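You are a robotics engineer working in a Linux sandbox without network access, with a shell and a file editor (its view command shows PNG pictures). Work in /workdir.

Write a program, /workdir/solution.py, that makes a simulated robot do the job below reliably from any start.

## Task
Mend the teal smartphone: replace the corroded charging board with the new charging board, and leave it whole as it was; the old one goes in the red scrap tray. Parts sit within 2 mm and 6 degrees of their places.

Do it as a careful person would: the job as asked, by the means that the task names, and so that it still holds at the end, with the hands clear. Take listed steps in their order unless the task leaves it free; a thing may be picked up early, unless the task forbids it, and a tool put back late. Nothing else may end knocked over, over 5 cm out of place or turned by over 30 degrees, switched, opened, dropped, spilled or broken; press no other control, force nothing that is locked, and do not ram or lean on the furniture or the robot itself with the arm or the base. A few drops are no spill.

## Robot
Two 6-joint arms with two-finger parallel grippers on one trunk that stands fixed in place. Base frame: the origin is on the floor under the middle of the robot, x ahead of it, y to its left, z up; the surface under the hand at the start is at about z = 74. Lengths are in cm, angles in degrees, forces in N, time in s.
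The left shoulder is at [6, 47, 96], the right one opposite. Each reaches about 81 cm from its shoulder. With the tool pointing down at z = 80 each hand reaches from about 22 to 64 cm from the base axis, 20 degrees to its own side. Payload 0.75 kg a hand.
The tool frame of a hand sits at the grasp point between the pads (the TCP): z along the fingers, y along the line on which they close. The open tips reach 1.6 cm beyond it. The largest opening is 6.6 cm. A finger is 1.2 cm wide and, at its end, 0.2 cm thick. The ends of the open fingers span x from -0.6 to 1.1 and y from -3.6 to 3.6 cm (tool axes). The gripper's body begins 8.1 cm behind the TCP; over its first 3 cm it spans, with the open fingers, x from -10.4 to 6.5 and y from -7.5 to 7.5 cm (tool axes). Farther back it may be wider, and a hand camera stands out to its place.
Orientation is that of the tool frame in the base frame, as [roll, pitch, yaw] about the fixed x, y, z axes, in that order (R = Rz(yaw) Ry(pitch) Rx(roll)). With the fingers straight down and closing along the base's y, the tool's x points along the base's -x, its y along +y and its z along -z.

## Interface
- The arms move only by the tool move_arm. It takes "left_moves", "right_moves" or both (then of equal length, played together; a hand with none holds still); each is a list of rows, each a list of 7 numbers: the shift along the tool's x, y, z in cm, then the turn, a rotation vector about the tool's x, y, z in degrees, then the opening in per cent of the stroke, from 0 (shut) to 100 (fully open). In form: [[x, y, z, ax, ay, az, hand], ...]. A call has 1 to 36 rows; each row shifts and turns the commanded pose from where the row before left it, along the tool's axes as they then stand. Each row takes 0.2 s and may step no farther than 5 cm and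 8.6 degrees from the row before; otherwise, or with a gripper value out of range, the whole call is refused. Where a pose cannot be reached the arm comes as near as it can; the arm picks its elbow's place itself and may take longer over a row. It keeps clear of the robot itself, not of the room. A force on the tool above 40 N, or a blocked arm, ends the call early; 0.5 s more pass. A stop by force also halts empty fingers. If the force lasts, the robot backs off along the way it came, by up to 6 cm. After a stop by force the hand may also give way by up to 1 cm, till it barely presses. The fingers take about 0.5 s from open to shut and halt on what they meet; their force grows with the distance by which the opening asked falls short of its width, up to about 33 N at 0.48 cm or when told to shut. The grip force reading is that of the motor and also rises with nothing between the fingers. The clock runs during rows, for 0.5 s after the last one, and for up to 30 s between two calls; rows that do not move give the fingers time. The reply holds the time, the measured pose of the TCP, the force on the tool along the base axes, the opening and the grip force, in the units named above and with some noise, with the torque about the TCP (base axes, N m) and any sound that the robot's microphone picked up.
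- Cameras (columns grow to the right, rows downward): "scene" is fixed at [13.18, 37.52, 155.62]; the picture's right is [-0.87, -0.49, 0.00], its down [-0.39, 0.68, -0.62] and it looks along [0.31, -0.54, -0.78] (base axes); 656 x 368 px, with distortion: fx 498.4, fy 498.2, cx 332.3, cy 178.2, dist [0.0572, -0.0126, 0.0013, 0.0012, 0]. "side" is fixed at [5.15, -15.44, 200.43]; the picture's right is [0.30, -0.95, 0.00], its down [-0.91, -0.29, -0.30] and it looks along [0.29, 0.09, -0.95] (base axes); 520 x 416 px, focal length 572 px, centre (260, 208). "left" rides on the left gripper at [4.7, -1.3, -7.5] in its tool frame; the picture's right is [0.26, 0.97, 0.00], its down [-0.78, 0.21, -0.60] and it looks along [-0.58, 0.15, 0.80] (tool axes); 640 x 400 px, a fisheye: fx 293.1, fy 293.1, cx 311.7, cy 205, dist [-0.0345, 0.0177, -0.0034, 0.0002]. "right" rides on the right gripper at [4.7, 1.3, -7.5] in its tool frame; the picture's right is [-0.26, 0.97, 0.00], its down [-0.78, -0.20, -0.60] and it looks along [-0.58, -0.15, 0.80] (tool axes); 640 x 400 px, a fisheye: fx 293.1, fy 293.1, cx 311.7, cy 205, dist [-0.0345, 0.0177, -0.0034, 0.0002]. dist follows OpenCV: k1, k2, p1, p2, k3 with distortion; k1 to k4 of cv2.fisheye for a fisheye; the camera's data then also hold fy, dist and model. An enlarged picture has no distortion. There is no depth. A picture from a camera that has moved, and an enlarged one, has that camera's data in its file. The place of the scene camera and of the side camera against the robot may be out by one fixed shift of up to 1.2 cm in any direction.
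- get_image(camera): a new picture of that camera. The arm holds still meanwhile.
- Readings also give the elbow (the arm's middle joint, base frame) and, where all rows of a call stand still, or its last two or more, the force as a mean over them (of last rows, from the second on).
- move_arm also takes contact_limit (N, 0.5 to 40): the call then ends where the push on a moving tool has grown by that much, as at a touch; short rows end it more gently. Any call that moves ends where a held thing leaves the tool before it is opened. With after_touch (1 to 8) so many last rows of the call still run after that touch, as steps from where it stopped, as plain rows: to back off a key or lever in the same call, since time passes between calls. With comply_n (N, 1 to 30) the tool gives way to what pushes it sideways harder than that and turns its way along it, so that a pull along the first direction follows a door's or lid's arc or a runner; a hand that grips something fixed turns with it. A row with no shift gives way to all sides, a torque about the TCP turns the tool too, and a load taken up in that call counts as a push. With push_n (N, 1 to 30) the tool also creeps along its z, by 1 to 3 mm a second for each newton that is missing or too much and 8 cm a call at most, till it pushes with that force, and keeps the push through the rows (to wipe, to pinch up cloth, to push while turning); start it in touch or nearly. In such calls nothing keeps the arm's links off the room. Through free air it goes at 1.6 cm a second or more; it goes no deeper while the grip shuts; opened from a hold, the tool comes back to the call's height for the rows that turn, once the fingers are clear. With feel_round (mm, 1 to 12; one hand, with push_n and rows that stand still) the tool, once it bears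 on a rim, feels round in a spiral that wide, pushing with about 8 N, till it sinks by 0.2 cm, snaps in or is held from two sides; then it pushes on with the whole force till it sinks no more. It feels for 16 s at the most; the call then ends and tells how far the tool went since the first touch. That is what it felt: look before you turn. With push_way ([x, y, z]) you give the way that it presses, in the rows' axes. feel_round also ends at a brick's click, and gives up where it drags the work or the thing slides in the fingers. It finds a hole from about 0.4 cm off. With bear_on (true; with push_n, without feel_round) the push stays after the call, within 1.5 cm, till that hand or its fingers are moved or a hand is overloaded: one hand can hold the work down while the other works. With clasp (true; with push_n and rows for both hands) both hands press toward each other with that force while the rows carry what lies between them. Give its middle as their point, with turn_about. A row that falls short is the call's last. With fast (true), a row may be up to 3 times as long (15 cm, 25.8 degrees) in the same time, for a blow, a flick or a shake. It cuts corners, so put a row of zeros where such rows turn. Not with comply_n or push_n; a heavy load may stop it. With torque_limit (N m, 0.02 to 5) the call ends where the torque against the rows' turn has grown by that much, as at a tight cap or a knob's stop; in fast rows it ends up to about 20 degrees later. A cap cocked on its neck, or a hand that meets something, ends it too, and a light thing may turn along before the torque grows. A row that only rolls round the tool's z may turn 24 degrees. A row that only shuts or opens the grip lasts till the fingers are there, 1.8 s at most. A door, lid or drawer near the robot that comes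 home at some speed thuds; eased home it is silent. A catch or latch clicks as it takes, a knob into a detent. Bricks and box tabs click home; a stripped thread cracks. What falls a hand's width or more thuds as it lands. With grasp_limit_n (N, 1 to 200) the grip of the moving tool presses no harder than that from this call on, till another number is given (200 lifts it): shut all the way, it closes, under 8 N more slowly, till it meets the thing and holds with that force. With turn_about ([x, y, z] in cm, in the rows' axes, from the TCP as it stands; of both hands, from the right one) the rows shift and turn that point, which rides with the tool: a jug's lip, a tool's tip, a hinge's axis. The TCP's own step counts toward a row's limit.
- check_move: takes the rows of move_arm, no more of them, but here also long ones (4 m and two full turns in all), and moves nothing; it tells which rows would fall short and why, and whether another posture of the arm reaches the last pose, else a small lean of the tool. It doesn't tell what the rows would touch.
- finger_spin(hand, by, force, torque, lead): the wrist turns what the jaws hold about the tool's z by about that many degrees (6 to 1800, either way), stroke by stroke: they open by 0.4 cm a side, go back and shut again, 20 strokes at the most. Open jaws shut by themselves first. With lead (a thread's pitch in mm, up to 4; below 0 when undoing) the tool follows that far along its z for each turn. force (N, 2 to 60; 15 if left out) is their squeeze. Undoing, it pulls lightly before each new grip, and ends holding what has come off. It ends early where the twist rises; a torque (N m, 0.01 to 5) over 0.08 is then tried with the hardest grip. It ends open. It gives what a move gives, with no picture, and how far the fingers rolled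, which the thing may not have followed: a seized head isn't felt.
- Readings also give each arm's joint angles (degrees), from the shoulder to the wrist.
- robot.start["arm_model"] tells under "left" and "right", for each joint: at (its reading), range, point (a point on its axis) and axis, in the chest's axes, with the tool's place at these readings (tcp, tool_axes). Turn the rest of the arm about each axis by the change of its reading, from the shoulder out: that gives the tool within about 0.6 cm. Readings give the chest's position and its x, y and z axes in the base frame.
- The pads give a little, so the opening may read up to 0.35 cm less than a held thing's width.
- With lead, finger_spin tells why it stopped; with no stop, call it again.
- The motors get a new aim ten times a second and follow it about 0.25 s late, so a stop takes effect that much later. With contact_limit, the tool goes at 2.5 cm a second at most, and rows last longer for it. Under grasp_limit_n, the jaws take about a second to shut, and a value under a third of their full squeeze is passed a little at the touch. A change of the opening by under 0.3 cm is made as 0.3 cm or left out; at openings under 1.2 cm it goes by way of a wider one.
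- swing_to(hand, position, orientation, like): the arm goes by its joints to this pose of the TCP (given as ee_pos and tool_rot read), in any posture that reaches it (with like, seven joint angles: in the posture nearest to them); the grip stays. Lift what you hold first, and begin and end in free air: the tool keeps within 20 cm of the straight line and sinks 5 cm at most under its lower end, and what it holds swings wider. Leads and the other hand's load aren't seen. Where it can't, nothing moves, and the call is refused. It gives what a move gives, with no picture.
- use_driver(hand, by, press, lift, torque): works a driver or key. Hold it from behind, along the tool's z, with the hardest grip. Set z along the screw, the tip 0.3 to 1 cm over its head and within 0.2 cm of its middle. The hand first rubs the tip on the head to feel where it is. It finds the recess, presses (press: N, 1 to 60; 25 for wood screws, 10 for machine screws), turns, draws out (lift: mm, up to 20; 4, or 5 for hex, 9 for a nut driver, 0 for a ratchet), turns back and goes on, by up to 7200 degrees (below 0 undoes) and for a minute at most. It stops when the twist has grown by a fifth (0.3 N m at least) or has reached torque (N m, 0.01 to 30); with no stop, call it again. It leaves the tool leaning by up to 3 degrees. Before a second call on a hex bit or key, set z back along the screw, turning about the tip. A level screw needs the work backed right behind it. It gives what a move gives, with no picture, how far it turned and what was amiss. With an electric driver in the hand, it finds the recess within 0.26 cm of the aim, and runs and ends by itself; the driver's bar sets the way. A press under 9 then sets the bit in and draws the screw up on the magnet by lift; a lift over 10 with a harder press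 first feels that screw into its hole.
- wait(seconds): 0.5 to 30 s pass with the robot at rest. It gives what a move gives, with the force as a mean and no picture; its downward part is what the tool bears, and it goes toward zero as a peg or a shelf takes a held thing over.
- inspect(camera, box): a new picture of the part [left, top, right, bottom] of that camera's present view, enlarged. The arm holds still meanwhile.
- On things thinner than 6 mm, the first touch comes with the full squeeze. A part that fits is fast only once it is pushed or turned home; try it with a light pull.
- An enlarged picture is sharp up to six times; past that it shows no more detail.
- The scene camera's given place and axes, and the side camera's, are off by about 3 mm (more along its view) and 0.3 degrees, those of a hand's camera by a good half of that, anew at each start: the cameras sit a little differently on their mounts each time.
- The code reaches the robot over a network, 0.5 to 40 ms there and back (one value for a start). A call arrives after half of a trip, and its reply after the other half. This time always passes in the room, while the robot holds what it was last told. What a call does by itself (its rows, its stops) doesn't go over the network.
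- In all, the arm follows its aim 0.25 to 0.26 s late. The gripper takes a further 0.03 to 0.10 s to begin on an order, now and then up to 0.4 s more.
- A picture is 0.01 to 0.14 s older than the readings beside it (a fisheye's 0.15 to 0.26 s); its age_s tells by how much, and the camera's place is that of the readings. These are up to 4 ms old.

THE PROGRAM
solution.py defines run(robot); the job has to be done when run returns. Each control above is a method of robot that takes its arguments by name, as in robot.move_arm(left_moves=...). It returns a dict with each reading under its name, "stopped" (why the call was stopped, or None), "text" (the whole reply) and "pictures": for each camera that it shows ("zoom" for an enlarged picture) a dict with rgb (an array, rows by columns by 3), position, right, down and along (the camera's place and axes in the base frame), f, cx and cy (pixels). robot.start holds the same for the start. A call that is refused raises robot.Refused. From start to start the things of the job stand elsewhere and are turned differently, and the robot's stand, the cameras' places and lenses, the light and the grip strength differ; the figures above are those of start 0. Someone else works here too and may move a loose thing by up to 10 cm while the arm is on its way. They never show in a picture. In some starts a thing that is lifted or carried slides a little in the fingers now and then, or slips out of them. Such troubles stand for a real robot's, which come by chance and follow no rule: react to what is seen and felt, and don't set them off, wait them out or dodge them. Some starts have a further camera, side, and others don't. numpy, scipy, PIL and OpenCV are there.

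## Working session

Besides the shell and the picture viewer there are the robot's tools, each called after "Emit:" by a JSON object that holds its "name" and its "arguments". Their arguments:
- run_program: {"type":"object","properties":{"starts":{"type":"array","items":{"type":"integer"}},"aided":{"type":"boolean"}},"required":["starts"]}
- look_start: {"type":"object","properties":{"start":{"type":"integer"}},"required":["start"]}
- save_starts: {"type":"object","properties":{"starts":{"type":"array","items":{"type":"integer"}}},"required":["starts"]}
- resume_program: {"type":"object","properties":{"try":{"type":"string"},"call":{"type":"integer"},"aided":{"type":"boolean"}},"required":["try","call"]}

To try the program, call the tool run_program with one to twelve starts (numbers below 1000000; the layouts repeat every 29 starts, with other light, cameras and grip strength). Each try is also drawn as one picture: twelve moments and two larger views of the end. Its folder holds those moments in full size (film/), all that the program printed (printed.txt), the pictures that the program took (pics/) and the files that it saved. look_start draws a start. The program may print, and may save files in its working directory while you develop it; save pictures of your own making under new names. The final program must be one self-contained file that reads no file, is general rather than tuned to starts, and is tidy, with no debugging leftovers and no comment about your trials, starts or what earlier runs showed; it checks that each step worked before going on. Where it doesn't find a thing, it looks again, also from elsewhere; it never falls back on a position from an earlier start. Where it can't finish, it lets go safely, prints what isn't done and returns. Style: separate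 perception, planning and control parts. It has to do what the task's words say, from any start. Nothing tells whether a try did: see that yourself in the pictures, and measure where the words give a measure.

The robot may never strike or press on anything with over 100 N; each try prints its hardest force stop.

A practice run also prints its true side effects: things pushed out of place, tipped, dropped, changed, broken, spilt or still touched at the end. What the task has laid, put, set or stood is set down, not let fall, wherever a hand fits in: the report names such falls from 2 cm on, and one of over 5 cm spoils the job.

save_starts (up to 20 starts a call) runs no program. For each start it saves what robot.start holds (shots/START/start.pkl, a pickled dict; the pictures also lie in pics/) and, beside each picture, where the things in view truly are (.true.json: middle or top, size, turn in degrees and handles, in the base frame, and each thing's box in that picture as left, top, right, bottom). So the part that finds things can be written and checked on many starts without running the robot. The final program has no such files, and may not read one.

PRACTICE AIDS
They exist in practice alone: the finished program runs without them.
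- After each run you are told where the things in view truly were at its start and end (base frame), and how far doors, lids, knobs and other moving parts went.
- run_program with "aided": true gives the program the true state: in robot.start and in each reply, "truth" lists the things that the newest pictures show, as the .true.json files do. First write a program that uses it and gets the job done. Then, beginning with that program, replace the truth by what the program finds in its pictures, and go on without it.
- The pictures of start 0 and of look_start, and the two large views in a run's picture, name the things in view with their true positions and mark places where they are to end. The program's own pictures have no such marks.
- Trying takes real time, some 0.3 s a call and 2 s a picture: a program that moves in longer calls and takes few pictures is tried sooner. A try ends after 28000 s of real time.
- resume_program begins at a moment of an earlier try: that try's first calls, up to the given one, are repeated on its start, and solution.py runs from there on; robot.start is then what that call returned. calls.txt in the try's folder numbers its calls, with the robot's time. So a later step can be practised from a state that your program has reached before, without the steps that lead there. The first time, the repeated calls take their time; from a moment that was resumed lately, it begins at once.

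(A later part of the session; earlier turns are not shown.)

```bash
cd /workdir; cat dev.json; wc -l src/*.py solution.py; ls runs | tail -8; cat tools/mk.sh tools/final.sh
```

```text
{"stop":4,"hook":"hook_tumble.py","cycles":7}
    73 src/a_base.py
    95 src/b_solid.py
    79 src/c_models.py
   415 src/d_vision.py
    65 src/f_kin.py
    91 src/g_arm.py
   170 src/h_hand.py
   385 src/i_bench.py
   254 src/j_plan.py
   442 src/k_handling.py
   250 src/l_repair.py
    16 src/z_run.py
  2428 solution.py
  4763 total
063_start2043
064_start2043
065_start2079
065_start2080
065_start2081
065_start2082
065_start2083
065_start2084
#!/bin/bash
cat src/[a-y]_*.py tools/dev.py $1 > solution.py
#!/bin/bash
cd /workdir; cat src/[a-z]_*.py | grep -v "# DEV" > ${1:-solution.py}
```

```bash
cd /workdir; cat src/a_base.py src/b_solid.py src/c_models.py src/d_vision.py
```

```text
"""Mend the teal smartphone: swap its corroded charging board for the new one.

The file has four parts: shapes (what things look like), perception (where they are),
control (moving the soft arms) and planning (the steps of the repair and their checks).
Lengths are in cm and angles in degrees.  Poses are 4 x 4 matrices.
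"""
import itertools

import cv2
import numpy as np
from scipy.ndimage import maximum_filter1d
from scipy.spatial import ConvexHull, Delaunay
from scipy.spatial.transform import Rotation


class Trouble(Exception):
    """A step could not be done."""


def turn(vector):
    return Rotation.from_rotvec(vector, degrees=True).as_matrix()


def turn_of(matrix):
    return Rotation.from_matrix(matrix).as_rotvec(degrees=True)


def pose(position=(0, 0, 0), rotation=None, yaw=0.0):
    result = np.eye(4)
    result[:3, :3] = turn([0, 0, yaw]) if rotation is None else rotation
    result[:3, 3] = position
    return result


def inverse(p):
    return pose(-p[:3, :3].T @ p[:3, 3], p[:3, :3].T)


def apply(p, points):
    return np.asarray(points, float) @ p[:3, :3].T + p[:3, 3]


def nudge(step):
    """The pose for a small step: three shifts, then a rotation vector."""
    return pose(step[:3], turn(step[3:]))


def rigid(p):
    """The same pose, rid of the rounding errors that would grow from one correction to the next."""
    return nudge(step_of(p))


def step_of(p):
    return np.r_[p[:3, 3], turn_of(p[:3, :3])]


def yaw_of(p):
    return float(np.degrees(np.arctan2(p[1, 0], p[0, 0])))


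def tilt_of(p):
    return float(np.degrees(np.arccos(np.clip(p[2, 2], -1, 1))))


def best_of(entries):
    """Of some (score, thing) pairs the one with the highest score."""
    return max(entries, key=lambda entry: entry[0], default=(0.0, None))


def wrap(angle, period=360.0):
    return (angle + period / 2) % period - period / 2


# ----------------------------------------------------------------------------- shapes

class Solid:
    """A convex solid with the edges by which it can be found.  Glossy sides turn grey when seen at a slant."""

    def __init__(self, corners, colour, edges=(), side=None, gloss=0.0):
        planes = ConvexHull(corners).equations
        self.planes = planes[np.unique(planes.round(5), axis=0, return_index=True)[1]]
        self.corners = np.asarray(corners, float)
        self.colour = np.array(colour, float)
        self.side = 0.7 * self.colour if side is None else np.array(side, float)
        self.edges, self.gloss = list(edges), gloss


def prism(outline, z0, z1, colour, sharp=True, **options):
    low = np.c_[outline, np.full(len(outline), z0)]
    top = np.c_[outline, np.full(len(outline), z1)]
    rings = [top, low] if z1 - z0 > 0.08 else [top]
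    edges = [(ring[i - 1], ring[i]) for ring in rings for i in range(len(ring))]
    return Solid(np.r_[low, top], colour, edges if sharp else (), **options)


def rounded(x0, x1, y0, y1, radius):
    corners = np.array([(x1, y1), (x0, y1), (x0, y0), (x1, y0)], float)
    if not radius:
        return corners
    signs = np.array([(1, 1), (-1, 1), (-1, -1), (1, -1)])
    return np.array([c - radius * s + radius * np.array([np.cos(a), np.sin(a)])
                     for k, (c, s) in enumerate(zip(corners, signs))
                     for a in np.radians(90 * k + np.arange(0, 91, 22.5))])


def box(x0, x1, y0, y1, z0, z1, colour, radius=0.0, **options):
    return prism(rounded(x0, x1, y0, y1, radius), z0, z1, colour, **options)


def wall(length, width, radius, thickness, z0, z1, colour, **options):
    """A closed wall with rounded corners about the origin, as a list of solids."""
    outer, inner = (rounded(d - length / 2, length / 2 - d, d - width / 2, width / 2 - d, radius - d)
                    for d in (0, thickness))
    pieces = [prism(np.array([outer[i - 1], outer[i], inner[i], inner[i - 1]]), z0, z1, colour, **options)
              for i in range(len(outer))]
    for piece in pieces:
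        piece.edges = piece.edges[1::2]
    return pieces


def disc(x, y, radius, z0, z1, colour, **options):
    angles = np.radians(np.arange(0, 360, 18))
    return prism(np.c_[x + radius * np.cos(angles), y + radius * np.sin(angles)], z0, z1, colour, **options)


class Body:
    """A rigid thing made of solids.  Edges that should show less contrast than faintest are not looked for.

    One with a slope is the bare outline of a plate that has tumbled: it lies on its face, leans, or stands on an edge.
    """

    def __init__(self, solids, spacing=0.1, grey=False, faintest=0.55, slope=None):
        self.solids, self.grey, self.faintest, self.slope = solids, grey, faintest, slope
        self.corners = np.concatenate([s.corners for s in solids])
        self.low, self.high = self.corners.min(0), self.corners.max(0)
        self.middle = (self.low + self.high) / 2
        self.middles = np.array([(s.corners.min(0) + s.corners.max(0)) / 2 for s in solids])
        self.radii = np.array([np.linalg.norm(s.corners - m, axis=1).max() for s, m in zip(solids, self.middles)])
        points, tangents = [np.zeros((0, 3))], [np.zeros((0, 3))]
        for solid in solids:
            for a, b in solid.edges:
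                length = np.linalg.norm(b - a)
                count = max(1, int(length / spacing))
                points.append(a + np.outer((np.arange(count) + 0.5) / count, b - a))
                tangents.append(np.tile((b - a) / length, (count, 1)))
        self.points, self.tangents = np.concatenate(points), np.concatenate(tangents)

    def cast(self, origin, rays):
        """How far each unit ray goes till it meets the body, and the colour there."""
        depth, colour = np.full(len(rays), np.inf), np.zeros((len(rays), 3))
        offsets = self.middles - origin
        near = (offsets ** 2).sum(1)[:, None] - (offsets @ rays.T) ** 2 < self.radii[:, None] ** 2
        for solid, candidates in zip(self.solids, near):
            index = np.flatnonzero(candidates)
            if not len(index):
                continue
            rate = rays[index] @ solid.planes[:, :3].T
            reach = -(solid.planes[:, :3] @ origin + solid.planes[:, 3]) / np.where(rate == 0, 1e-12, rate)
            entries = np.where(rate < 0, reach, -np.inf)
            enter, leave = entries.max(1), np.where(rate >= 0, reach, np.inf).min(1)
            hit = (enter < leave) & (enter > 0) & (enter < depth[index])
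            face = entries[hit].argmax(1)
            side = solid.side + solid.gloss * (1 + rate[hit, face, None]) ** 2 * (125 - solid.side)
            depth[index[hit]] = enter[hit]
            colour[index[hit]] = np.where(solid.planes[face, 2:3] > 0.5, solid.colour, side)
        return depth, colour


BENCH, PEDESTAL = -1.4, -0.6
BENCH_GREY = np.array([140.0, 138.0, 135.0])
ORANGE, TEAL, STEEL, BLACK = (175, 82, 28), (35, 100, 100), (150, 150, 150), (25, 25, 25)
DARK, SLATE, BLUE, AMBER, COPPER = (40, 40, 43), (52, 52, 54), (20, 50, 115), (130, 90, 10), (135, 75, 22)
PAD_GREY, STOP_GREY, WHITE, FINGER_GREY = (88, 84, 78), (95, 95, 97), (180, 175, 170), (35, 33, 32)
GOLD, PAD_BLUE, GROOVE, RED = (130, 90, 25), (116, 133, 150), (48, 60, 75), (125, 22, 22)

HOLDER = Body(
    [box(-8.2, 8.2, -4.39, 4.39, -1.4, 0, ORANGE, radius=0.58)]
    + [disc(x, y, 0.29, 0, 0.1, (120, 118, 115)) for x in (-7.42, 7.42) for y in (-3.61, 3.61)]
    + [box(x - 0.6, x + 0.6, y - 0.2, y + 0.2, 0, 0.44, STOP_GREY, side=(45, 45, 45))
       for x in (-4.6, 4.6) for y in (-3.24, 3.24)]
    + [box(x - 0.4, x + 0.4, -1.8, 1.8, 0, 0.44, STOP_GREY, side=(45, 45, 45)) for x in (-6.85, 6.85)])
COVER = Body([box(-6.3, 6.3, -2.9, 2.9, 0.46, 1.38, TEAL, radius=0.78, side=(40, 70, 70), gloss=1.0),
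              disc(4.97, 1.55, 0.7, 1.38, 1.42, BLACK), box(4.67, 5.29, 0.09, 0.5, 1.38, 1.39, WHITE)])
FRAME = Body([box(-6.2, 6.2, -2.8, 2.8, 0, 0.3, (30, 30, 32), radius=0.68, sharp=False)]
             + wall(12.6, 5.8, 0.78, 0.15, 0, 0.5, DARK, side=BLACK)
             + [box(2.25, 5.92, -2.6, 2.6, 0.3, 0.47, BLUE, radius=0.4), box(4.1, 5.61, -2.2, 0.2, 0.47, 0.7, STEEL),
                box(2.4, 3.3, 1.1, 2.3, 0.47, 0.65, BLACK), box(4.3, 5.6, 0.91, 2.19, 0.47, 1.13, BLACK),
                disc(4.97, 1.55, 0.47, 1.13, 1.14, STEEL), disc(4.97, 1.55, 0.36, 1.13, 1.145, BLACK),
                box(-3.7, 1.9, -0.15, 2.2, 0.3, 0.4, PAD_GREY), box(-3.7, 1.9, -2.2, -1.45, 0.3, 0.4, PAD_GREY)])
COIL = Body([box(-2.8, 1.2, -2.5, 2.5, 0.6, 1.15, SLATE), disc(-0.8, 0, 1.845, 1.15, 1.16, COPPER),
             disc(-0.8, 0, 0.8, 1.15, 1.165, SLATE)])
BATTERY = Body([box(-3.7, 1.9, -2.2, 2.2, 0.4, 0.9, WHITE), box(1.45, 1.86, -2.16, 2.16, 0.9, 0.91, BLACK)]
               + [box(x0, x1, -1.5, 1.5, 0.9, 0.901, share * np.array(WHITE), sharp=False)
                  for x0, x1, share in ((-3.17, -2.6, 0.6), (-2.2, -1.4, 0.85), (-1.05, 0.1, 0.8), (0.57, 1.03, 0.55))],
               faintest=0.35)
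GUARD = Body([box(-5.85, -4.15, -1.55, 0.45, 0.8, 1.2, (120, 120, 120), side=(110, 110, 110))]
             + [disc(-5, y, 0.12, 1.2, 1.205, BLACK) for y in (-1.25, 0.15)], grey=True)
SPEAKER = Body([box(-5.7, -4.3, 0.8, 2.3, 0.45, 1.14, BLACK),
                box(-5.45, -4.55, 1.05, 2.05, 1.14, 1.15, (120, 120, 120))])
CABLE = Body([box(-4.0, 2.1, -1.4, -0.2, 0.3, 0.38, AMBER)]
             + [solid for x in (-4.55, 2.65) for solid in (box(x - 0.35, x + 0.35, -1.5, -0.1, 0.5, 0.8, AMBER),
                                                           box(x - 0.24, x + 0.24, -1.4, -0.2, 0.78, 0.81, STOP_GREY))]
             + [box(x - 0.15, x + 0.15, -1.4, -0.2, 0.45, 0.55, AMBER, sharp=False) for x in (-4.05, 2.15)])
PAD = Body([box(-7.2, -2.8, -3.8, 3.8, -0.8, -0.6, PAD_BLUE, radius=0.4),
            box(-6.0, -4.0, -1.75, 1.75, -0.6, 0.3, PAD_BLUE)])
MAT = Body([box(-8.4, 8.4, -6.2, 6.2, -1.4, -1.2, PAD_BLUE, radius=0.5),
            box(-7.85, 7.85, -5.6, 5.6, -1.2, -0.35, GROOVE, side=GROOVE, sharp=False)]
           + [box(x - 0.17, x + 0.17, -5.6, 5.6, -0.35, -0.3, PAD_BLUE) for x in np.arange(-11, 12) * 0.7])
TRAY = Body([box(-6.0, 6.0, -4.25, 4.25, -1.4, -1.0, RED, radius=0.7, sharp=False)]
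            + wall(12.5, 9.0, 0.9, 0.3, -1.4, 0.8, RED, side=RED))


def board(colour, shell):
    socket = [(-5.865, -5.725, 0.775, 2.325), (-4.275, -4.135, 0.775, 2.325),
              (-5.725, -4.275, 0.635, 0.775), (-5.725, -4.275, 2.325, 2.465)]
    return Body([box(-5.9, -4.1, -2.5, 2.5, 0.3, 0.45, colour), box(-5.79, -4.52, -2.39, -1.66, 0.45, 0.78, BLACK),
                 box(-5.9, -5.18, -0.44, 0.44, 0.45, 0.74, shell, radius=0.1),
                 box(-4.8, -4.3, -1.4, -0.2, 0.44, 0.46, GOLD)]
                + [box(*piece, 0.45, 0.55, BLACK) for piece in socket])


def blank(body, slope, spin):
    """A grey plate of a body's size without its marks, spun about its normal and then raised at its end toward x."""
    signs = np.array(list(itertools.product((-0.5, 0.5), repeat=3)))
    corners = signs * (body.high - body.low) @ (turn([0, -slope, 0]) @ turn([0, 0, spin])).T
    corners += np.r_[body.middle[:2], body.low[2] - corners[:, 2].min()]
    edges = [(corners[a], corners[a + b]) for a in range(8) for b in (1, 2, 4) if not a & b]
    return Body([Solid(corners, (152, 152, 152), edges, (126, 126, 126))], faintest=0.05, slope=slope)


def finger(sign):
    """One finger in the tool frame, with the gripping edge of its tip at y = 0."""
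    blade = np.array([(0.89, 0, 1.6), (0.89, 0.18, 1.6), (-0.1, 0, 1.57), (-0.1, 0.18, 1.57),
                      (1.88, 0.53, -3.4), (1.88, 2.41, -3.4), (-1.88, 0.5, -3.4), (-1.88, 2.41, -3.4)]) * [1, sign, 1]
    edges = [(blade[a], blade[b]) for a, b in ((0, 1), (0, 2), (1, 5), (2, 6), (0, 4))]
    profile = [(1.9 + 1.1 * np.cos(a), -5.3 + 1.1 * np.sin(a)) for a in np.radians(range(0, 360, 30))]
    profile += [(1.9, -3.4), (-1.9, -3.4), (-2.6, -5.5), (-2.6, -8.0), (2.6, -8.0)]
    knuckle = np.array([(x, sign * y, z) for x, z in profile for y in (0.55, 3.0)])
    return Body([Solid(blade, FINGER_GREY, edges, FINGER_GREY), Solid(knuckle, FINGER_GREY, (), FINGER_GREY)], 0.04)


PHONE_IN_HOLDER = Body(HOLDER.solids + FRAME.solids[:21] + COVER.solids)
OLD_BOARD, NEW_BOARD = board((50, 58, 30), (110, 85, 65)), board(BLUE, STEEL)
TUMBLED_GUARD = [blank(GUARD, 0, 0)] + [blank(GUARD, slope, spin) for slope in (53, 90) for spin in (0, 90)]
FINGERS = {sign: finger(sign) for sign in (-1, 1)}


# ----------------------------------------------------------------------------- perception

class View:
    """A picture with its lens.  Points are given in the camera's own frame."""

    def __init__(self, picture):
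        self.rgb = picture["rgb"]
        self.height, self.width = self.rgb.shape[:2]
        self.focal = np.array([picture["f"], picture.get("fy", picture["f"])], float)
        self.centre = np.array([picture["cx"], picture["cy"]], float) - 0.5
        self.model, self.dist = picture.get("model"), picture.get("dist")
        axes = np.c_[picture["right"], picture["down"], picture["along"]]
        self.pose = pose(picture["position"], Rotation.from_matrix(axes).as_matrix())
        self.smooth = cv2.GaussianBlur(self.rgb.astype(np.float32), (0, 0), 0.8)

    def bend(self, flat):
        k, r2 = self.dist, (flat ** 2).sum(-1, keepdims=True)
        x, y = flat[..., :1], flat[..., 1:]
        skew = np.concatenate([2 * k[2] * x * y + k[3] * (r2 + 2 * x * x),
                               k[2] * (r2 + 2 * y * y) + 2 * k[3] * x * y], -1)
        return flat * (1 + r2 * (k[0] + r2 * (k[1] + r2 * k[4]))) + skew

    def stretch(self, angle):
        k, a2 = self.dist, angle ** 2
        return 1 + a2 * (k[0] + a2 * (k[1] + a2 * (k[2] + a2 * k[3])))

    def project(self, points):
        if self.model == "fisheye":
            radius = np.linalg.norm(points[..., :2], axis=-1, keepdims=True) + 1e-12
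            angle = np.arctan2(radius, points[..., 2:])
            flat = points[..., :2] / radius * angle * self.stretch(angle)
        else:
            flat = points[..., :2] / np.maximum(points[..., 2:], 1e-3)
            if self.model:
                flat = self.bend(np.clip(flat, -1.5, 1.5))
        return flat * self.focal + self.centre

    def rays(self, pixels):
        flat = (pixels - self.centre) / self.focal
        if self.model == "fisheye":
            angle = radius = np.linalg.norm(flat, axis=-1, keepdims=True) + 1e-12
            for _ in range(5):
                angle = radius / self.stretch(angle)
            return np.concatenate([flat / radius * np.sin(angle), np.cos(angle)], -1)
        ideal = flat
        for _ in range(5 if self.model else 0):
            ideal = ideal + flat - self.bend(ideal)
        rays = np.concatenate([ideal, np.ones_like(ideal[..., :1])], -1)
        return rays / np.linalg.norm(rays, axis=-1, keepdims=True)

    def holds(self, pixels, margin=3):
        inside = (pixels > margin).all(-1) & (pixels < [self.width - 1 - margin, self.height - 1 - margin]).all(-1)
        if self.model == "fisheye":
            inside &= np.linalg.norm((pixels - self.centre) / self.focal, axis=-1) < 1.0
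< truncated lines 302-402 >
...      for _ in range(3):
            around = np.stack([self.slope[rows, index + k] for k in (0, -1, 1)])
            index = np.clip(index + np.array([0, -1, 1])[around.argmax(0)], 1, 2 * self.span - 1)
        a, b, c = (self.slope[rows, index + k] for k in (-1, 0, 1))
        fine = np.clip(0.5 * (a - c) / np.minimum(a - 2 * b + c, -1e-6), -0.6, 0.6)
        return steps[index] + fine * self.STRIDE, strength


class Fit:
    """The motion that brings some bodies to where a view shows them, and the share of their edges found there."""

    def __init__(self, motion, support=0.0, count=0):
        self.motion, self.support, self.count = motion, support, count


def sweep(edges, frame, reach, twist, depth):
    """The best shift and turn in the frame's own plane, and shift along the line of sight, out of a grid."""
    cell = max(reach / 10, 1.0 / edges.scale)
    line = np.arange(-int(reach / cell), int(reach / cell) + 1) * cell
    grid = np.stack(np.meshgrid(line, line), -1).reshape(-1, 2)
    radius, distance = np.linalg.norm(edges.points[:, :2], axis=1).max(), np.linalg.norm(frame[:3, 3])
    turns = int(min(8, np.radians(twist) * radius / cell + 0.5))
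    layers = int(min(2, depth / distance * radius / cell + 0.5))
    rows = np.arange(min(edges.count, 300))
    strength = maximum_filter1d(edges.strength[rows], max(1, int(cell * edges.scale / edges.STRIDE)), axis=1)
    moved = grid @ edges.jacobian(frame)[1][rows, :2].T
    best, best_score = frame, -1.0
    for layer in np.arange(-layers, layers + 1) / max(layers, 1):
        for share in np.arange(-turns, turns + 1) / max(turns, 1):
            lifted = pose(frame[:3, 3] * layer * depth / distance) @ frame
            shifts = edges.shifts(lifted @ pose(yaw=share * twist))[rows] + moved
            index = np.clip((shifts / edges.STRIDE + edges.span + 0.5).astype(int), 0, 2 * edges.span)
            score = strength[rows, index].sum(1)
            score *= 1 - 0.08 * (grid ** 2).sum(1) / reach ** 2 - 0.04 * share ** 2 - 0.03 * layer ** 2
            if score.max() > best_score:
                best, best_score = lifted @ pose([*grid[score.argmax()], 0], yaw=share * twist), score.max()
    return best


def polish(edges, frame, prior, spread, windows):
    """Robust least squares on the edge distances, with the pose held to its prior by the given spread."""
    stiffness = np.diag(1.0 / np.asarray(spread, float) ** 2)
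    for window in windows:
        shifts, jacobian = edges.jacobian(frame)
        places, strength = edges.nearest(shifts, window)
        misses = places - shifts
        weights = strength * np.exp(-0.5 * (misses / window) ** 2) * (strength > 0.2) / (4.0 * window) ** 2
        normal = stiffness + jacobian.T @ (jacobian * weights[:, None])
        pull = jacobian.T @ (weights * misses) - stiffness @ step_of(inverse(prior) @ frame)
        frame = frame @ nudge(np.linalg.solve(normal, pull))
    return frame, float(np.mean((np.abs(misses) < max(1.5, 0.025 * edges.scale)) & (strength > 0.3)))


def fit(view, movers, others, vague, pivot, spread, reach=0.3, twist=0.0, riders=()):
    """Match some bodies to a view.  All bodies come as (body, pose), in the frame in which the view has its pose.

    The others and the vague ones hide what lies behind them, and no edge next to a vague one is used.
    Riders are vague ones that go with the movers.
    The spread (three shifts, three turns) says how far the movers may be off, along and about the pivot's axes.
    """
    camera = inverse(view.pose)
    prior = frame = camera @ pivot
    still = [(body, camera @ place) for body, place in [*vague, *others]]
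    unsure = len(movers) + np.arange(len(riders) + len(vague))
    depth, stages = min(spread[2], reach), []
    while reach > 0.22:
        stages.append((reach, twist, depth))
        reach, twist, depth = reach / 4, twist / 4, depth / 2
    for reach, twist, depth in [*stages, (0.12, 0, 0), (0.04, 0, 0)]:
        scene = [(body, frame @ inverse(pivot) @ place) for body, place in [*movers, *riders]] + still
        edges = Edges(view, scene, range(len(movers)), frame, 1.6 * reach + 0.05 * twist, unsure)
        if edges.count < 8:
            return Fit(np.eye(4))
        if reach > 0.22:
            frame = sweep(edges, frame, reach, twist, depth)
        widest = max(1.5, (0.15 if reach > 0.22 else 0.3) * reach * edges.scale)
        frame, support = polish(edges, frame, prior, spread, np.geomspace(widest, max(1.0, widest / 3), 5))
    return Fit(rigid(view.pose @ frame @ inverse(pivot)), support, edges.count)


def from_above(view, height, middle, radius, cell):
    """The tones of a square on a level plane, as a view shows them, and where it shows them."""
    line = np.arange(-int(radius / cell), int(radius / cell) + 1) * cell
    grid = np.stack([*np.meshgrid(middle[0] + line, middle[1] + line), np.full((len(line),) * 2, height)], -1)
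    points = apply(inverse(view.pose), grid)
    pixels = view.project(points)
    seen = view.holds(pixels) & (points[..., 2] > 0.4 * np.linalg.norm(points, axis=-1))
    return tone(view.sample(pixels)), seen


def likely_places(view, body, lift, middle, radius, count=4, yaws=None, ground=BENCH_GREY, share=1.0):
    """Level poses, the likeliest first, at which a body raised by lift looks like a patch of the view.

    The patch takes in a rim in the ground's colour; with no ground given, only the marks on the body count.
    """
    size = body.high[:2] - body.low[:2]
    cell = max(0.1, np.sqrt(size.prod()) / 28)
    rim, ground = (-1, BENCH_GREY) if ground is None else (3, ground)
    x, y = (np.arange(-n, n + 1) * cell for n in (size / 2 / cell + rim).astype(int))
    rays = np.stack([*np.meshgrid(x, y), np.full((len(y), len(x)), -500.0)], -1).reshape(-1, 3)
    rays /= np.linalg.norm(rays, axis=1, keepdims=True)
    colours = cast([(body, pose(-body.middle - [0, 0, 500]))], rays, ground)[1].reshape(len(y), len(x), 3)
    pattern = cv2.GaussianBlur(tone(colours).astype(np.float32), (0, 0), 0.8)
    pattern = unshaded(pattern - pattern.mean((0, 1)), share)
    height = 0.75 * body.high[2] + 0.25 * body.low[2] + lift
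    tones, seen = from_above(view, height, middle, 1.42 * radius + size.max() / 2, cell)
    if not seen.any():
        return []
    tones[~seen] = np.median(tones[seen], 0)
    tones = cv2.GaussianBlur(unshaded(tones, share), (0, 0), 0.6)
    centre, found = (len(tones) - 1) / 2, []
    step = 10 if size.max() < 6 else 6
    for yaw in np.arange(0, 360, step) if yaws is None else yaws:
        turned = cv2.warpAffine(tones, cv2.getRotationMatrix2D((centre, centre), float(yaw), 1), tones.shape[:2],
                                borderMode=cv2.BORDER_REPLICATE)
        spread = (cv2.blur(turned ** 2, (len(x), len(y))) - cv2.blur(turned, (len(x), len(y))) ** 2).sum(2)
        match = sum(cv2.filter2D(turned[..., k], -1, pattern[..., k]) for k in range(3)) / (len(x) * len(y))
        score = 2 * match / (spread + pattern.var((0, 1)).sum())
        for row, column in np.argwhere((score == cv2.dilate(score, np.ones((9, 9)))) & (score > 0.2)):
            offset = turn([0, 0, yaw])[:2, :2] @ (np.array([column, row]) - centre) * cell
            if np.abs(offset).max() < radius:
                found.append((score[row, column], middle[:2] + offset, yaw))
    places = []
    for _, spot, yaw in sorted(found, key=lambda entry: -entry[0]):
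        if len(places) < count and all(np.linalg.norm(spot - other) > 0.4 * size.min() or abs(wrap(yaw - turned)) > 50
                                       for other, turned in places):
            places.append((spot, yaw))
    return [pose([*spot, lift], yaw=yaw) @ pose([*-body.middle[:2], 0]) for spot, yaw in places]


def plainness(tones):
    """How even and how grey some tones are; 1 at most."""
    unevenness, hue = np.ptp(np.percentile(tones.mean(1), [25, 75])), np.percentile(np.ptp(tones, axis=1), 80)
    return float(1 - 3 * max(unevenness - 0.12, 0) - 5 * max(hue - 0.2, 0))


def likeness(view, body, place, others=(), vague=(), margin=None):
    """How well the colours on and round a body agree with a view, beyond what the other bodies explain; 1 at most.

    For a body that is as grey as the bench, the marks on it may count alone.
    """
    if margin is None:
        margins = [max(0.3, 0.2 * (body.high - body.low)[:2].min())] + [-0.12] * body.grey
        return max(likeness(view, body, place, others, vague, margin) for margin in margins)
    x, y = (np.linspace(body.low[k] - margin, body.high[k] + margin, 70) for k in (0, 1))
    camera = inverse(view.pose)
    grid = np.stack([*np.meshgrid(x, y), np.full((70, 70), body.high[2])], -1).reshape(-1, 3)
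    pixels = view.project(apply(camera @ place, grid))
    scene, rays = [(b, camera @ p) for b, p in [(body, place), *others, *vague]], view.rays(pixels)
    _, colours, which = cast(scene, rays)
    seen = view.holds(pixels) & (which <= len(others))
    if (seen & (which == 0)).sum() < 400:
        return 0.0
    if body.slope is not None:
        outlined = fit(view, [(body, place)], others, vague, place, [0.01] * 6, 0.1).support
        return outlined * plainness(tone(view.sample(pixels))[seen & (which == 0)])
    shown, drawn, bare = tone(view.sample(pixels))[seen], tone(colours[seen]), tone(cast(scene[1:], rays[seen])[1])

    def agreement(tones, share):
        a, b = unshaded(tones - tones.mean(0), share), unshaded(shown - shown.mean(0), share)
        return max(float(2 * (a * b).sum() / ((a ** 2).sum() + (b ** 2).sum())), 0.0)

    return max((agreement(drawn, share) - agreement(bare, share)) / (1 - 0.7 * agreement(bare, share))
               for share in (0.5, 0.15))


def half_turned(body, place):
    return place @ pose(body.middle, yaw=180) @ pose(-body.middle)


def bare_bench(view, middle, radius, cell):
    """Which cells of a square about the holder this view shows as empty bench top."""
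    tones, seen = from_above(view, BENCH, middle, radius, cell)
    tones = cv2.GaussianBlur(tones, (0, 0), 1.0)
    steep = np.sqrt(sum((np.gradient(tones, cell, axis=k) ** 2).sum(2) for k in (0, 1)))
    colourless = np.ptp(tones - np.median(tones[seen], 0), axis=2) < 0.25 if seen.any() else seen
    count, labels = cv2.connectedComponents((seen & colourless & (steep < 0.12)).astype(np.uint8), connectivity=4)
    line = (np.arange(len(tones)) - len(tones) // 2) * cell
    outside = np.maximum(np.abs(line + middle[0])[None] - HOLDER.high[0],
                         np.abs(line + middle[1])[:, None] - HOLDER.high[1])
    ring = (outside > 0) & (outside < 6) & (labels > 0)
    free = np.zeros(seen.shape, bool)
    if ring.sum() * cell ** 2 > 10:
        brightness = tones[ring].sum(1)
        usual = np.median(tones[ring][brightness >= np.median(brightness)], 0)
        for label in np.flatnonzero(np.bincount(labels.ravel())[1:] * cell ** 2 > 15) + 1:
            difference = np.median(tones[labels == label], 0) - usual
            if np.ptp(difference) < 0.08 and abs(difference.mean()) < 0.3:
                free |= labels == label
    return free


def open_bench(view, scene, middle, radius, margin):
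    """The points of a square of the bench top, a millimetre apart, their tones, and which are seen past the scene."""
    tones, seen = from_above(view, BENCH, middle, radius, 0.1)
    line = (np.arange(len(tones)) - len(tones) // 2) * 0.1
    points = np.stack([*np.meshgrid(middle[0] + line, middle[1] + line), np.full(seen.shape, BENCH)], -1)
    seen &= in_sight(view.pose, scene, points.reshape(-1, 3)).reshape(seen.shape)
    return points, tones, cv2.erode(seen.astype(np.uint8), np.ones((2 * round(10 * margin) + 1,) * 2)) > 0


def marks_on_bench(view, scene, middle, radius):
    """The points of a square of the bench top that a view shows past the scene, and which of them look unlike it."""
    points, tones, seen = open_bench(view, scene, middle, radius, 0.6)
    if seen.sum() < 100:
        return np.zeros((0, 3)), np.zeros(0, bool)
    difference = tones[seen] - np.percentile(tones[seen], 60, axis=0)
    steep = np.hypot(*np.gradient(cv2.GaussianBlur(tones.mean(2), (0, 0), 1.0), 0.1))[seen]
    return points[seen], (np.ptp(difference, axis=1) > 0.2) | (steep > 1.7)


def specks_on_bench(view, scene, middle, radius):
    """The points of the bench top at which a view shows small grey things that are not in the scene, plainest first."""
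    points, tones, seen = open_bench(view, scene, middle, radius, 0.3)
    seen &= cv2.dilate(np.ptp(tones, axis=2), np.ones((7, 7))) < 0.3
    sharp = seen * np.clip(np.abs(cv2.Laplacian(cv2.GaussianBlur(tones.mean(2), (0, 0), 1.0), -1)) - 0.008, 0, 0.03)
    busy = cv2.GaussianBlur(sharp, (0, 0), 7) - 1.5 * cv2.GaussianBlur(sharp, (0, 0), 20)
    peaks = (busy == cv2.dilate(busy, np.ones((25, 25)))) & (busy > 0.001)
    return points[peaks][np.argsort(-busy[peaks])]


def in_sight(camera, scene, points):
    """Which points no body of the scene hides from a camera at this pose."""
    rays = points - camera[:3, 3]
    distance = np.linalg.norm(rays, axis=1)
    depth = cast([(body, pose(-camera[:3, 3]) @ place) for body, place in scene], rays / distance[:, None])[0]
    return depth > distance - 0.01


def meeting_point(sights):
    """The point nearest to some lines of sight, each given by a camera's position and a point seen from there."""
    ways = [(point - origin) / np.linalg.norm(point - origin) for origin, point in sights]
    across = [np.eye(3) - np.outer(way, way) for way in ways]
    return np.linalg.solve(sum(across), sum(matrix @ point for matrix, (_, point) in zip(across, sights)))


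def find_holder(pictures):
    """The holder's pose in the base frame, and the fixed cameras' views in the holder's frame."""
    body, found = PHONE_IN_HOLDER, []
    for name, picture in pictures.items():
        view, fixed, best = View(picture), name not in ("left", "right"), (0.0, None)
        slack = 0.5 if fixed else 3.0
        for place in likely_places(view, body, 75.4, np.array([42.0, 0.0]), 30, count=2):
            result = fit(view, [(body, place)], [], [], place, [1.5, 1.5, 0.6 * slack, slack, slack, 5], 2.0, 5)
            for option in (result.motion @ place, half_turned(body, result.motion @ place)):
                score = likeness(view, body, option) * result.support
                if score > best[0]:
                    best = score, option
        if best[0] > 0.15:
            found.append((best[0] + 0.5 * fixed, best[1], view if fixed else None))
    if not found:
        raise Trouble("the phone in its holder is not to be seen")
    holder = max(found, key=lambda entry: entry[0])[1]
    views = []
    for _, place, view in found:
        if view and np.linalg.norm((place - holder)[:3, 3]) < 3:
            view.pose = inverse(pose(place[:3, 3], yaw=yaw_of(holder))) @ view.pose
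            views.append(view)
    return pose(holder[:3, 3], yaw=yaw_of(holder)), views
```

```bash
cd /workdir; cat src/f_kin.py src/g_arm.py src/h_hand.py
```

```text
# ----------------------------------------------------------------------------- control

REACH = 57.0


class Chain:
    """The kinematics of one arm, in the base frame."""

    LIVE = [0, 1, 3, 4, 5, 6]

    def __init__(self, start, side):
        model = start["arm_model"][side]
        chest = np.array(start["chest position"]).round(1)
        self.zero = np.array(model["at"])[self.LIVE]
        self.range = np.array(model["range"])[self.LIVE]
        self.points = np.array(model["point"])[self.LIVE] + chest
        self.axes = np.array(model["axis"])[self.LIVE]
        self.axes /= np.linalg.norm(self.axes, axis=1, keepdims=True)
        self.tool = pose(model["tcp"] + chest, Rotation.from_matrix(np.transpose(model["tool_axes"])).as_matrix())
        self.shoulder, self.wrist = self.points[1], apply(inverse(self.tool), self.points[4])

    def forward(self, joints):
        """The tool's pose and its Jacobian, per degree."""
        carried, axes, points = np.eye(4), [], []
        for axis, point, rotation in zip(self.axes, self.points, turn(self.axes * (joints - self.zero)[:, None])):
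            axes.append(carried[:3, :3] @ axis)
            points.append(apply(carried, point))
            carried = carried @ pose(point - rotation @ point, rotation)
        tool = carried @ self.tool
        return tool, np.c_[np.radians(np.cross(axes, tool[:3, 3] - np.array(points))), axes].T

    def solve(self, tool, joints):
        for _ in range(80):
            now, jacobian = self.forward(joints)
            step = np.linalg.solve(jacobian.T @ jacobian + 1e-5 * np.eye(6), jacobian.T @ miss(tool, now))
            joints = joints + step * min(1.0, 15 / (np.abs(step).max() + 1e-12))
            if np.abs(step).max() < 1e-4:
                break
        return joints

    def posture(self, tool):
        """The joint angles for a tool pose, found from the posture at the start."""
        heading = tool[:3, 3] - self.shoulder, self.tool[:3, 3] - self.shoulder
        guess = self.zero.copy()
        guess[0] += wrap(np.degrees(np.arctan2(*heading[0][1::-1]) - np.arctan2(*heading[1][1::-1]))) * self.axes[0, 2]
        guess[5] += yaw_of(tool @ inverse(self.forward(guess)[0])) * np.sign(self.axes[5, 2])
        joints = self.solve(tool, guess)
        joints[5] = self.range[5].mean() + wrap(joints[5] - self.range[5].mean())
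        return joints

    def stretch(self, tool):
        """How far the wrist is from the shoulder with the tool at this pose."""
        return np.linalg.norm(apply(tool, self.wrist) - self.shoulder)

    def room(self, tool):
        """How much nearer to the trunk the gripper may still come from this pose."""
        bulk = np.interp(abs(wrap(yaw_of(tool) + 180)), [0, 30, 125, 160], [0, 1.7, 1.7, 5.5])
        return apply(tool, self.wrist / 2)[0] - 23.6 - bulk


def miss(goal, now):
    """The shift and the turn, along the outer axes, that lead from one pose to another."""
    return np.r_[goal[:3, 3] - now[:3, 3], turn_of(goal[:3, :3] @ now[:3, :3].T)]


class Arm:
    """One soft arm.  Its joints stick within a band about their aim, so each aim is led by that band."""

    BAND, WIDENING = np.array([0.17, 1.19, 0.3, 0.08, 0.24, 0.12]), np.array([0, 0.012, -0.011, 0, 0, 0])
    SAG, SAGGING = np.array([0, -0.6, 0, 0, 0, 0]), np.array([0, -0.025, 0, 0, 0, 0])
    TOLERANCE = np.array([0.03, 0.03, 0.08, 0.8, 0.8, 0.5])
    RELUCTANCE = np.array([3.0, 2.0, 1.5, 0.4, 0.5, 0.3])

    def __init__(self, robot, side):
        self.robot, self.side, self.chain = robot, side, Chain(robot.start, side)
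        self.opening, self.offset, self.snaps = 100.0, np.zeros(6), 0
        self.note(robot.start)
        self.aim = self.tool.copy()

    def note(self, reply):
        """Take over the readings of a reply."""
        side = self.side
        rotation = Rotation.from_euler("xyz", reply[side + "_tool_rot"], degrees=True).as_matrix()
        self.tool = pose(reply[side + "_ee_pos"], rotation)
        self.joints = self.chain.solve(self.tool, np.array(reply[side + "_joint angles"])[Chain.LIVE])
        self.gap, self.force = reply[side + "_finger_gap"], np.array(reply[side + "_force"])
        self.stopped = reply.get("stopped")
        heard = " ".join(line for line in reply.get("text", "").split("\n") if line.startswith("heard"))
        self.snaps += heard.count("snap") + heard.count("click") - heard.count("pop")

    def send(self, aims, rest=0, **options):
        """Run through these joint aims, one row for each."""
        rows = []
        for joints in aims:
            target = self.chain.forward(joints)[0]
            step = step_of(inverse(self.aim) @ target)
            for left in range(int(max(np.linalg.norm(step[:3]) / 4.5, np.linalg.norm(step[3:]) / 8) + 1), 0, -1):
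                step = (step_of(inverse(self.aim) @ target) / left).round(2)
                self.aim = self.aim @ nudge(step)
                rows.append([*map(float, step), self.opening])
        rows += [[0.0] * 6 + [self.opening]] * rest
        for first in range(0, len(rows), 36):
            reply = self.robot.move_arm(**{self.side + "_moves": rows[first:first + 36]}, **options)
            self.note(reply)
            if self.stopped:
                self.aim = self.tool.copy()
                return
            if "out of reach" in reply["text"]:
                self.stopped = "stopped short of a pose out of its reach"
                self.aim = self.chain.forward(self.joints + self.lead(self.joints, np.sign(aims[-1] - self.joints)))[0]
                return

    def lead(self, joints, way):
        """How far the aims must lie beyond the joints to move them a given way; that grows with the arm's reach."""
        reach = np.linalg.norm((apply(self.chain.forward(joints)[0], self.chain.wrist) - self.chain.shoulder)[:2])
        return self.offset + self.SAG + self.SAGGING * (reach - 44) + (self.BAND + self.WIDENING * (reach - 44)) * way

    def follow(self, path, rest=0, learn=0.5, **options):
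        """Move through a list of joint positions."""
        ways = np.tanh(np.diff([self.joints, *path], axis=0) / 0.06)
        self.send([joints + self.lead(joints, way) for joints, way in zip(path, ways)], rest, **options)
        if not self.stopped:
            self.offset = np.clip(self.offset + learn * np.clip(path[-1] - self.joints, -0.8, 0.8), -1.5, 1.5)

    def line(self, goal, pace):
        """Joint positions along the straight way to a tool pose, drawn in where that would stretch the arm further."""
        chain, joints, end = self.chain, self.joints, self.chain.posture(goal)
        count = int(max(np.linalg.norm(miss(goal, self.tool)[:3]) / pace, np.abs(end - joints)[3:].max() / 7.5) + 1)
        path, farthest = [], max(chain.stretch(self.tool), chain.stretch(goal), REACH)
        for share in np.arange(1, count + 1) / count:
            between = chain.forward(self.joints + share * (end - self.joints))[0]
            between[:3, 3] = self.tool[:3, 3] + share * (goal[:3, 3] - self.tool[:3, 3])
            outward = (apply(between, chain.wrist) - chain.shoulder)[:2]
            between[:2, 3] -= outward * max(0.0, chain.stretch(between) / farthest - 1)
            joints = chain.solve(between, joints)
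            path.append(joints)
        return path

    def stand_aside(self):
        """Go to a pose high on the arm's own side, out of the way of the other arm and of the cameras."""
        self.opening = 100.0
        self.follow(self.line(pose(self.chain.shoulder * [1, 0.8, 1] + [30, 0, 0], attitude()), 4.0), rest=2)

    def near(self, goal, point):
        """Joints close to the present ones that put a point of the tool where it is at the goal pose."""
        joints = self.joints.copy()
        for _ in range(3):
            tool, jacobian = self.chain.forward(joints)
            jacobian[:3] += np.radians(np.cross(jacobian[3:].T, tool[:3, :3] @ point)).T
            error = miss(goal @ pose(point), tool @ pose(point))
            joints += np.linalg.lstsq(np.r_[jacobian / self.TOLERANCE[:, None], np.diag(self.RELUCTANCE)],
                                      np.r_[error / self.TOLERANCE, self.RELUCTANCE * (self.joints - joints)],
                                      rcond=None)[0]
        return joints


TIP = pose([0.4, 0, 1.59])
STROKE = 6.6
OPEN_FINGERS = [(FINGERS[sign], pose([0, sign * STROKE / 2, 0])) for sign in (-1, 1)]
SINK, BEAR = np.array([0, 1, 0, 0, 0, 0]), np.array([0, 1, 0.35, 0, 0, 0])


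def attitude(yaw=0.0, lean=0.0):
    """Fingers down and closing across the given heading, with their tips leaning toward it."""
    return turn([0, 0, yaw]) @ turn([0, -lean, 0]) @ np.diag([-1.0, 1.0, -1.0])


def raised(place, height):
    return pose([0, 0, height]) @ place


class Hand:
    """An arm with its fingers and its camera.  It is steered by the pose of its finger tips in the holder's frame."""

    def __init__(self, arm, holder):
        self.robot, self.side, self.arm = arm.robot, arm.side, arm
        self.lens = View(arm.robot.start["pictures"][arm.side])
        self.mount, self.base = inverse(arm.chain.tool) @ self.lens.pose, inverse(holder)
        self.shift, self.skew = np.zeros(3), np.eye(3)
        self.oriented, self.clarity, self.squeeze = False, 0.55, 200

    @property
    def tip(self):
        read = self.base @ self.arm.tool @ TIP
        return pose(read[:3, 3] + self.shift, self.skew @ read[:3, :3])

    @property
    def camera(self):
        return self.tip @ inverse(TIP) @ self.mount

    @property
    def lowest(self):
        """The height of the lower corner of the finger tips."""
        return self.tip[2, 3] - 0.5 * abs(self.tip[2, 0])

    def fingers(self):
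        return [(FINGERS[sign], self.tip @ inverse(TIP) @ pose([0, sign * self.arm.gap / 2, 0])) for sign in (-1, 1)]

    def tool_for(self, tip):
        return inverse(self.base) @ pose(tip[:3, 3] - self.shift, self.skew.T @ tip[:3, :3]) @ inverse(TIP)

    def correct(self, motion):
        """Take into account that the fixed things appear moved by this much."""
        true, tip = inverse(motion) @ self.tip, self.tip
        self.shift = self.shift + true[:3, 3] - tip[:3, 3]
        self.skew = turn(turn_of(true[:3, :3] @ tip[:3, :3].T @ self.skew))

    def distance(self, point):
        """How far a point is from the shoulder, on the level."""
        return np.linalg.norm((point - apply(self.base, self.arm.chain.shoulder))[:2])

    def stretch(self, tip):
        """How far the arm has to reach for a pose; infinite if it would meet the trunk or a joint's end."""
        chain, tool = self.arm.chain, self.tool_for(tip)
        stretch = chain.stretch(tool)
        if stretch > 60 or chain.room(tool) < 0:
            return stretch if stretch > 60 else np.inf
        joints = chain.posture(tool)
        return stretch if ((joints > chain.range[:, 0] + 4) & (joints < chain.range[:, 1] - 4)).all() else np.inf

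    def look(self, points=None, least=110):
        """A picture, enlarged so that it holds these points if any are given."""
        self.arm.note(self.robot.wait(seconds=0.5))
        if points is None:
            view = View(self.robot.get_image(camera=self.side)["pictures"][self.side])
        else:
            view = enlarge(self.robot, self.side, self.lens, apply(inverse(self.camera), points), least)
        view.pose = self.camera
        return view

    def calibrate(self):
        """Find how the camera sits on the hand from a picture of the open fingers, if that is the clearest so far."""
        view = self.look(np.concatenate([apply(place, body.corners[:4]) for body, place in self.fingers()]), 280)
        result = fit(view, self.fingers(), [], [], self.tip, [0.4, 0.4, 0.4, 0.2, 0.2, 0.2], reach=0.6)
        log("calibrate", result.support, step_of(inverse(self.tip) @ result.motion @ self.tip)[:3])  # DEV
        if result.support > self.clarity:
            self.mount, self.clarity = inverse(result.motion @ self.tip @ inverse(TIP)) @ self.camera, result.support

    def check(self):
        if self.arm.stopped:
            raise Trouble(f"the {self.side} arm {self.arm.stopped}")

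    def grip(self, opening, squeeze=200):
        self.arm.opening = float(np.clip(100 * opening / STROKE, 0, 100))
        self.arm.send([], rest=2, **({} if squeeze == self.squeeze else {"grasp_limit_n": squeeze}))
        self.squeeze = squeeze

    def go(self, tip, pace=3.0, **options):
        self.arm.follow(self.arm.line(self.tool_for(tip), pace), **options)
        self.check()

    def rise(self, height, pace=1.0, **options):
        self.go(raised(self.tip, height), pace, **{"learn": 0.0, **options})

    def travel(self, tip, floor):
        """Go to a pose in free air, no lower than the floor on the way, and come to rest for a picture."""
        far, pace = np.linalg.norm((tip - self.tip)[:2, 3]) > 1.5, 3.0 if self.arm.opening else 2.0
        if far and self.tip[2, 3] < floor - 0.4:
            self.rise(floor - self.tip[2, 3])
        if far and tip[2, 3] < floor - 0.3:
            self.go(raised(tip, floor - tip[2, 3]), pace)
            self.go(tip, pace=1.0, rest=1)
        else:
            self.go(tip, pace, rest=2)

    def step(self, tip, point=(0, 0, 0), **options):
        """One small move that puts a point, given in the frame of the tips, where it is at this pose."""
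        joints = self.arm.near(self.tool_for(tip), apply(TIP, point))
        self.arm.follow([(joints + self.arm.joints) / 2, joints], **options)
        self.check()

    def touch(self):
        """Sink till something bears the hand.  Only the shoulder is moved, so the tips do not slide once in touch."""
        arm = self.arm
        for _ in range(5):
            joints, level = arm.joints, self.tip[2, 3]
            drop_per_degree = -arm.chain.forward(joints)[1][2] @ SINK
            arm.follow([joints + angle * SINK for angle in (0.33, 0.66, 1.0)], learn=0.0)
            self.check()
            if (arm.joints - joints) @ SINK < 0.4 or level - self.tip[2, 3] < 0.3 * drop_per_degree:
                return
        raise Trouble(f"the {self.side} hand feels nothing under it")

    def slide(self, shift):
        """Move along what the hand rests on, bearing on it with a few newtons."""
        path = self.arm.line(self.tool_for(pose(shift) @ self.tip), 0.5)
        self.arm.follow([joints + 0.8 * SINK for joints in path], rest=1, learn=0.0)
        self.check()

    def ease(self):
        """Take the weight off what the hand rests on, so that the fingers can slide on it."""
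        arm, level = self.arm, self.tip[2, 3]
        for share in (0.4, 0.0):
            arm.send([arm.joints + arm.lead(arm.joints, -share * SINK)], rest=1)
            self.check()
            if self.tip[2, 3] < level + 0.1:
                return
            self.touch()

    def relax(self):
        """Let no joint pull hard, so that the hand neither creeps nor springs while the fingers move."""
        arm = self.arm
        arm.offset[0] = 0.0
        pull = arm.chain.solve(arm.aim, arm.joints) - arm.joints - arm.lead(arm.joints, 0.0)
        arm.send([arm.joints + arm.lead(arm.joints, 0.4 * np.clip(pull / arm.BAND, -1, 1))])
        self.check()

    def bear(self, force):
        """Push ever harder on what the hand rests on, till it snaps or the force is reached."""
        arm, snaps = self.arm, self.arm.snaps
        start = arm.joints + arm.lead(arm.joints, SINK)
        for angle in np.arange(1.5, 6.0, 0.6):
            arm.send([start + angle * BEAR], rest=2)
            log("bear", angle, self)  # DEV
            if arm.stopped or arm.snaps > snaps or arm.force[2] > force:
                break

    def settle(self, tip, points, across, upright, tries=4):
        """Step toward a pose till the readings put these points within the given distances of their goals."""
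        for _ in range(tries):
            self.step(tip, np.mean(points, 0), rest=1)
            errors = apply(self.tip, points) - apply(tip, points)
            if np.linalg.norm(errors[:, :2], axis=1).max() < across and abs(errors[:, 2].mean()) < upright:
                break
```

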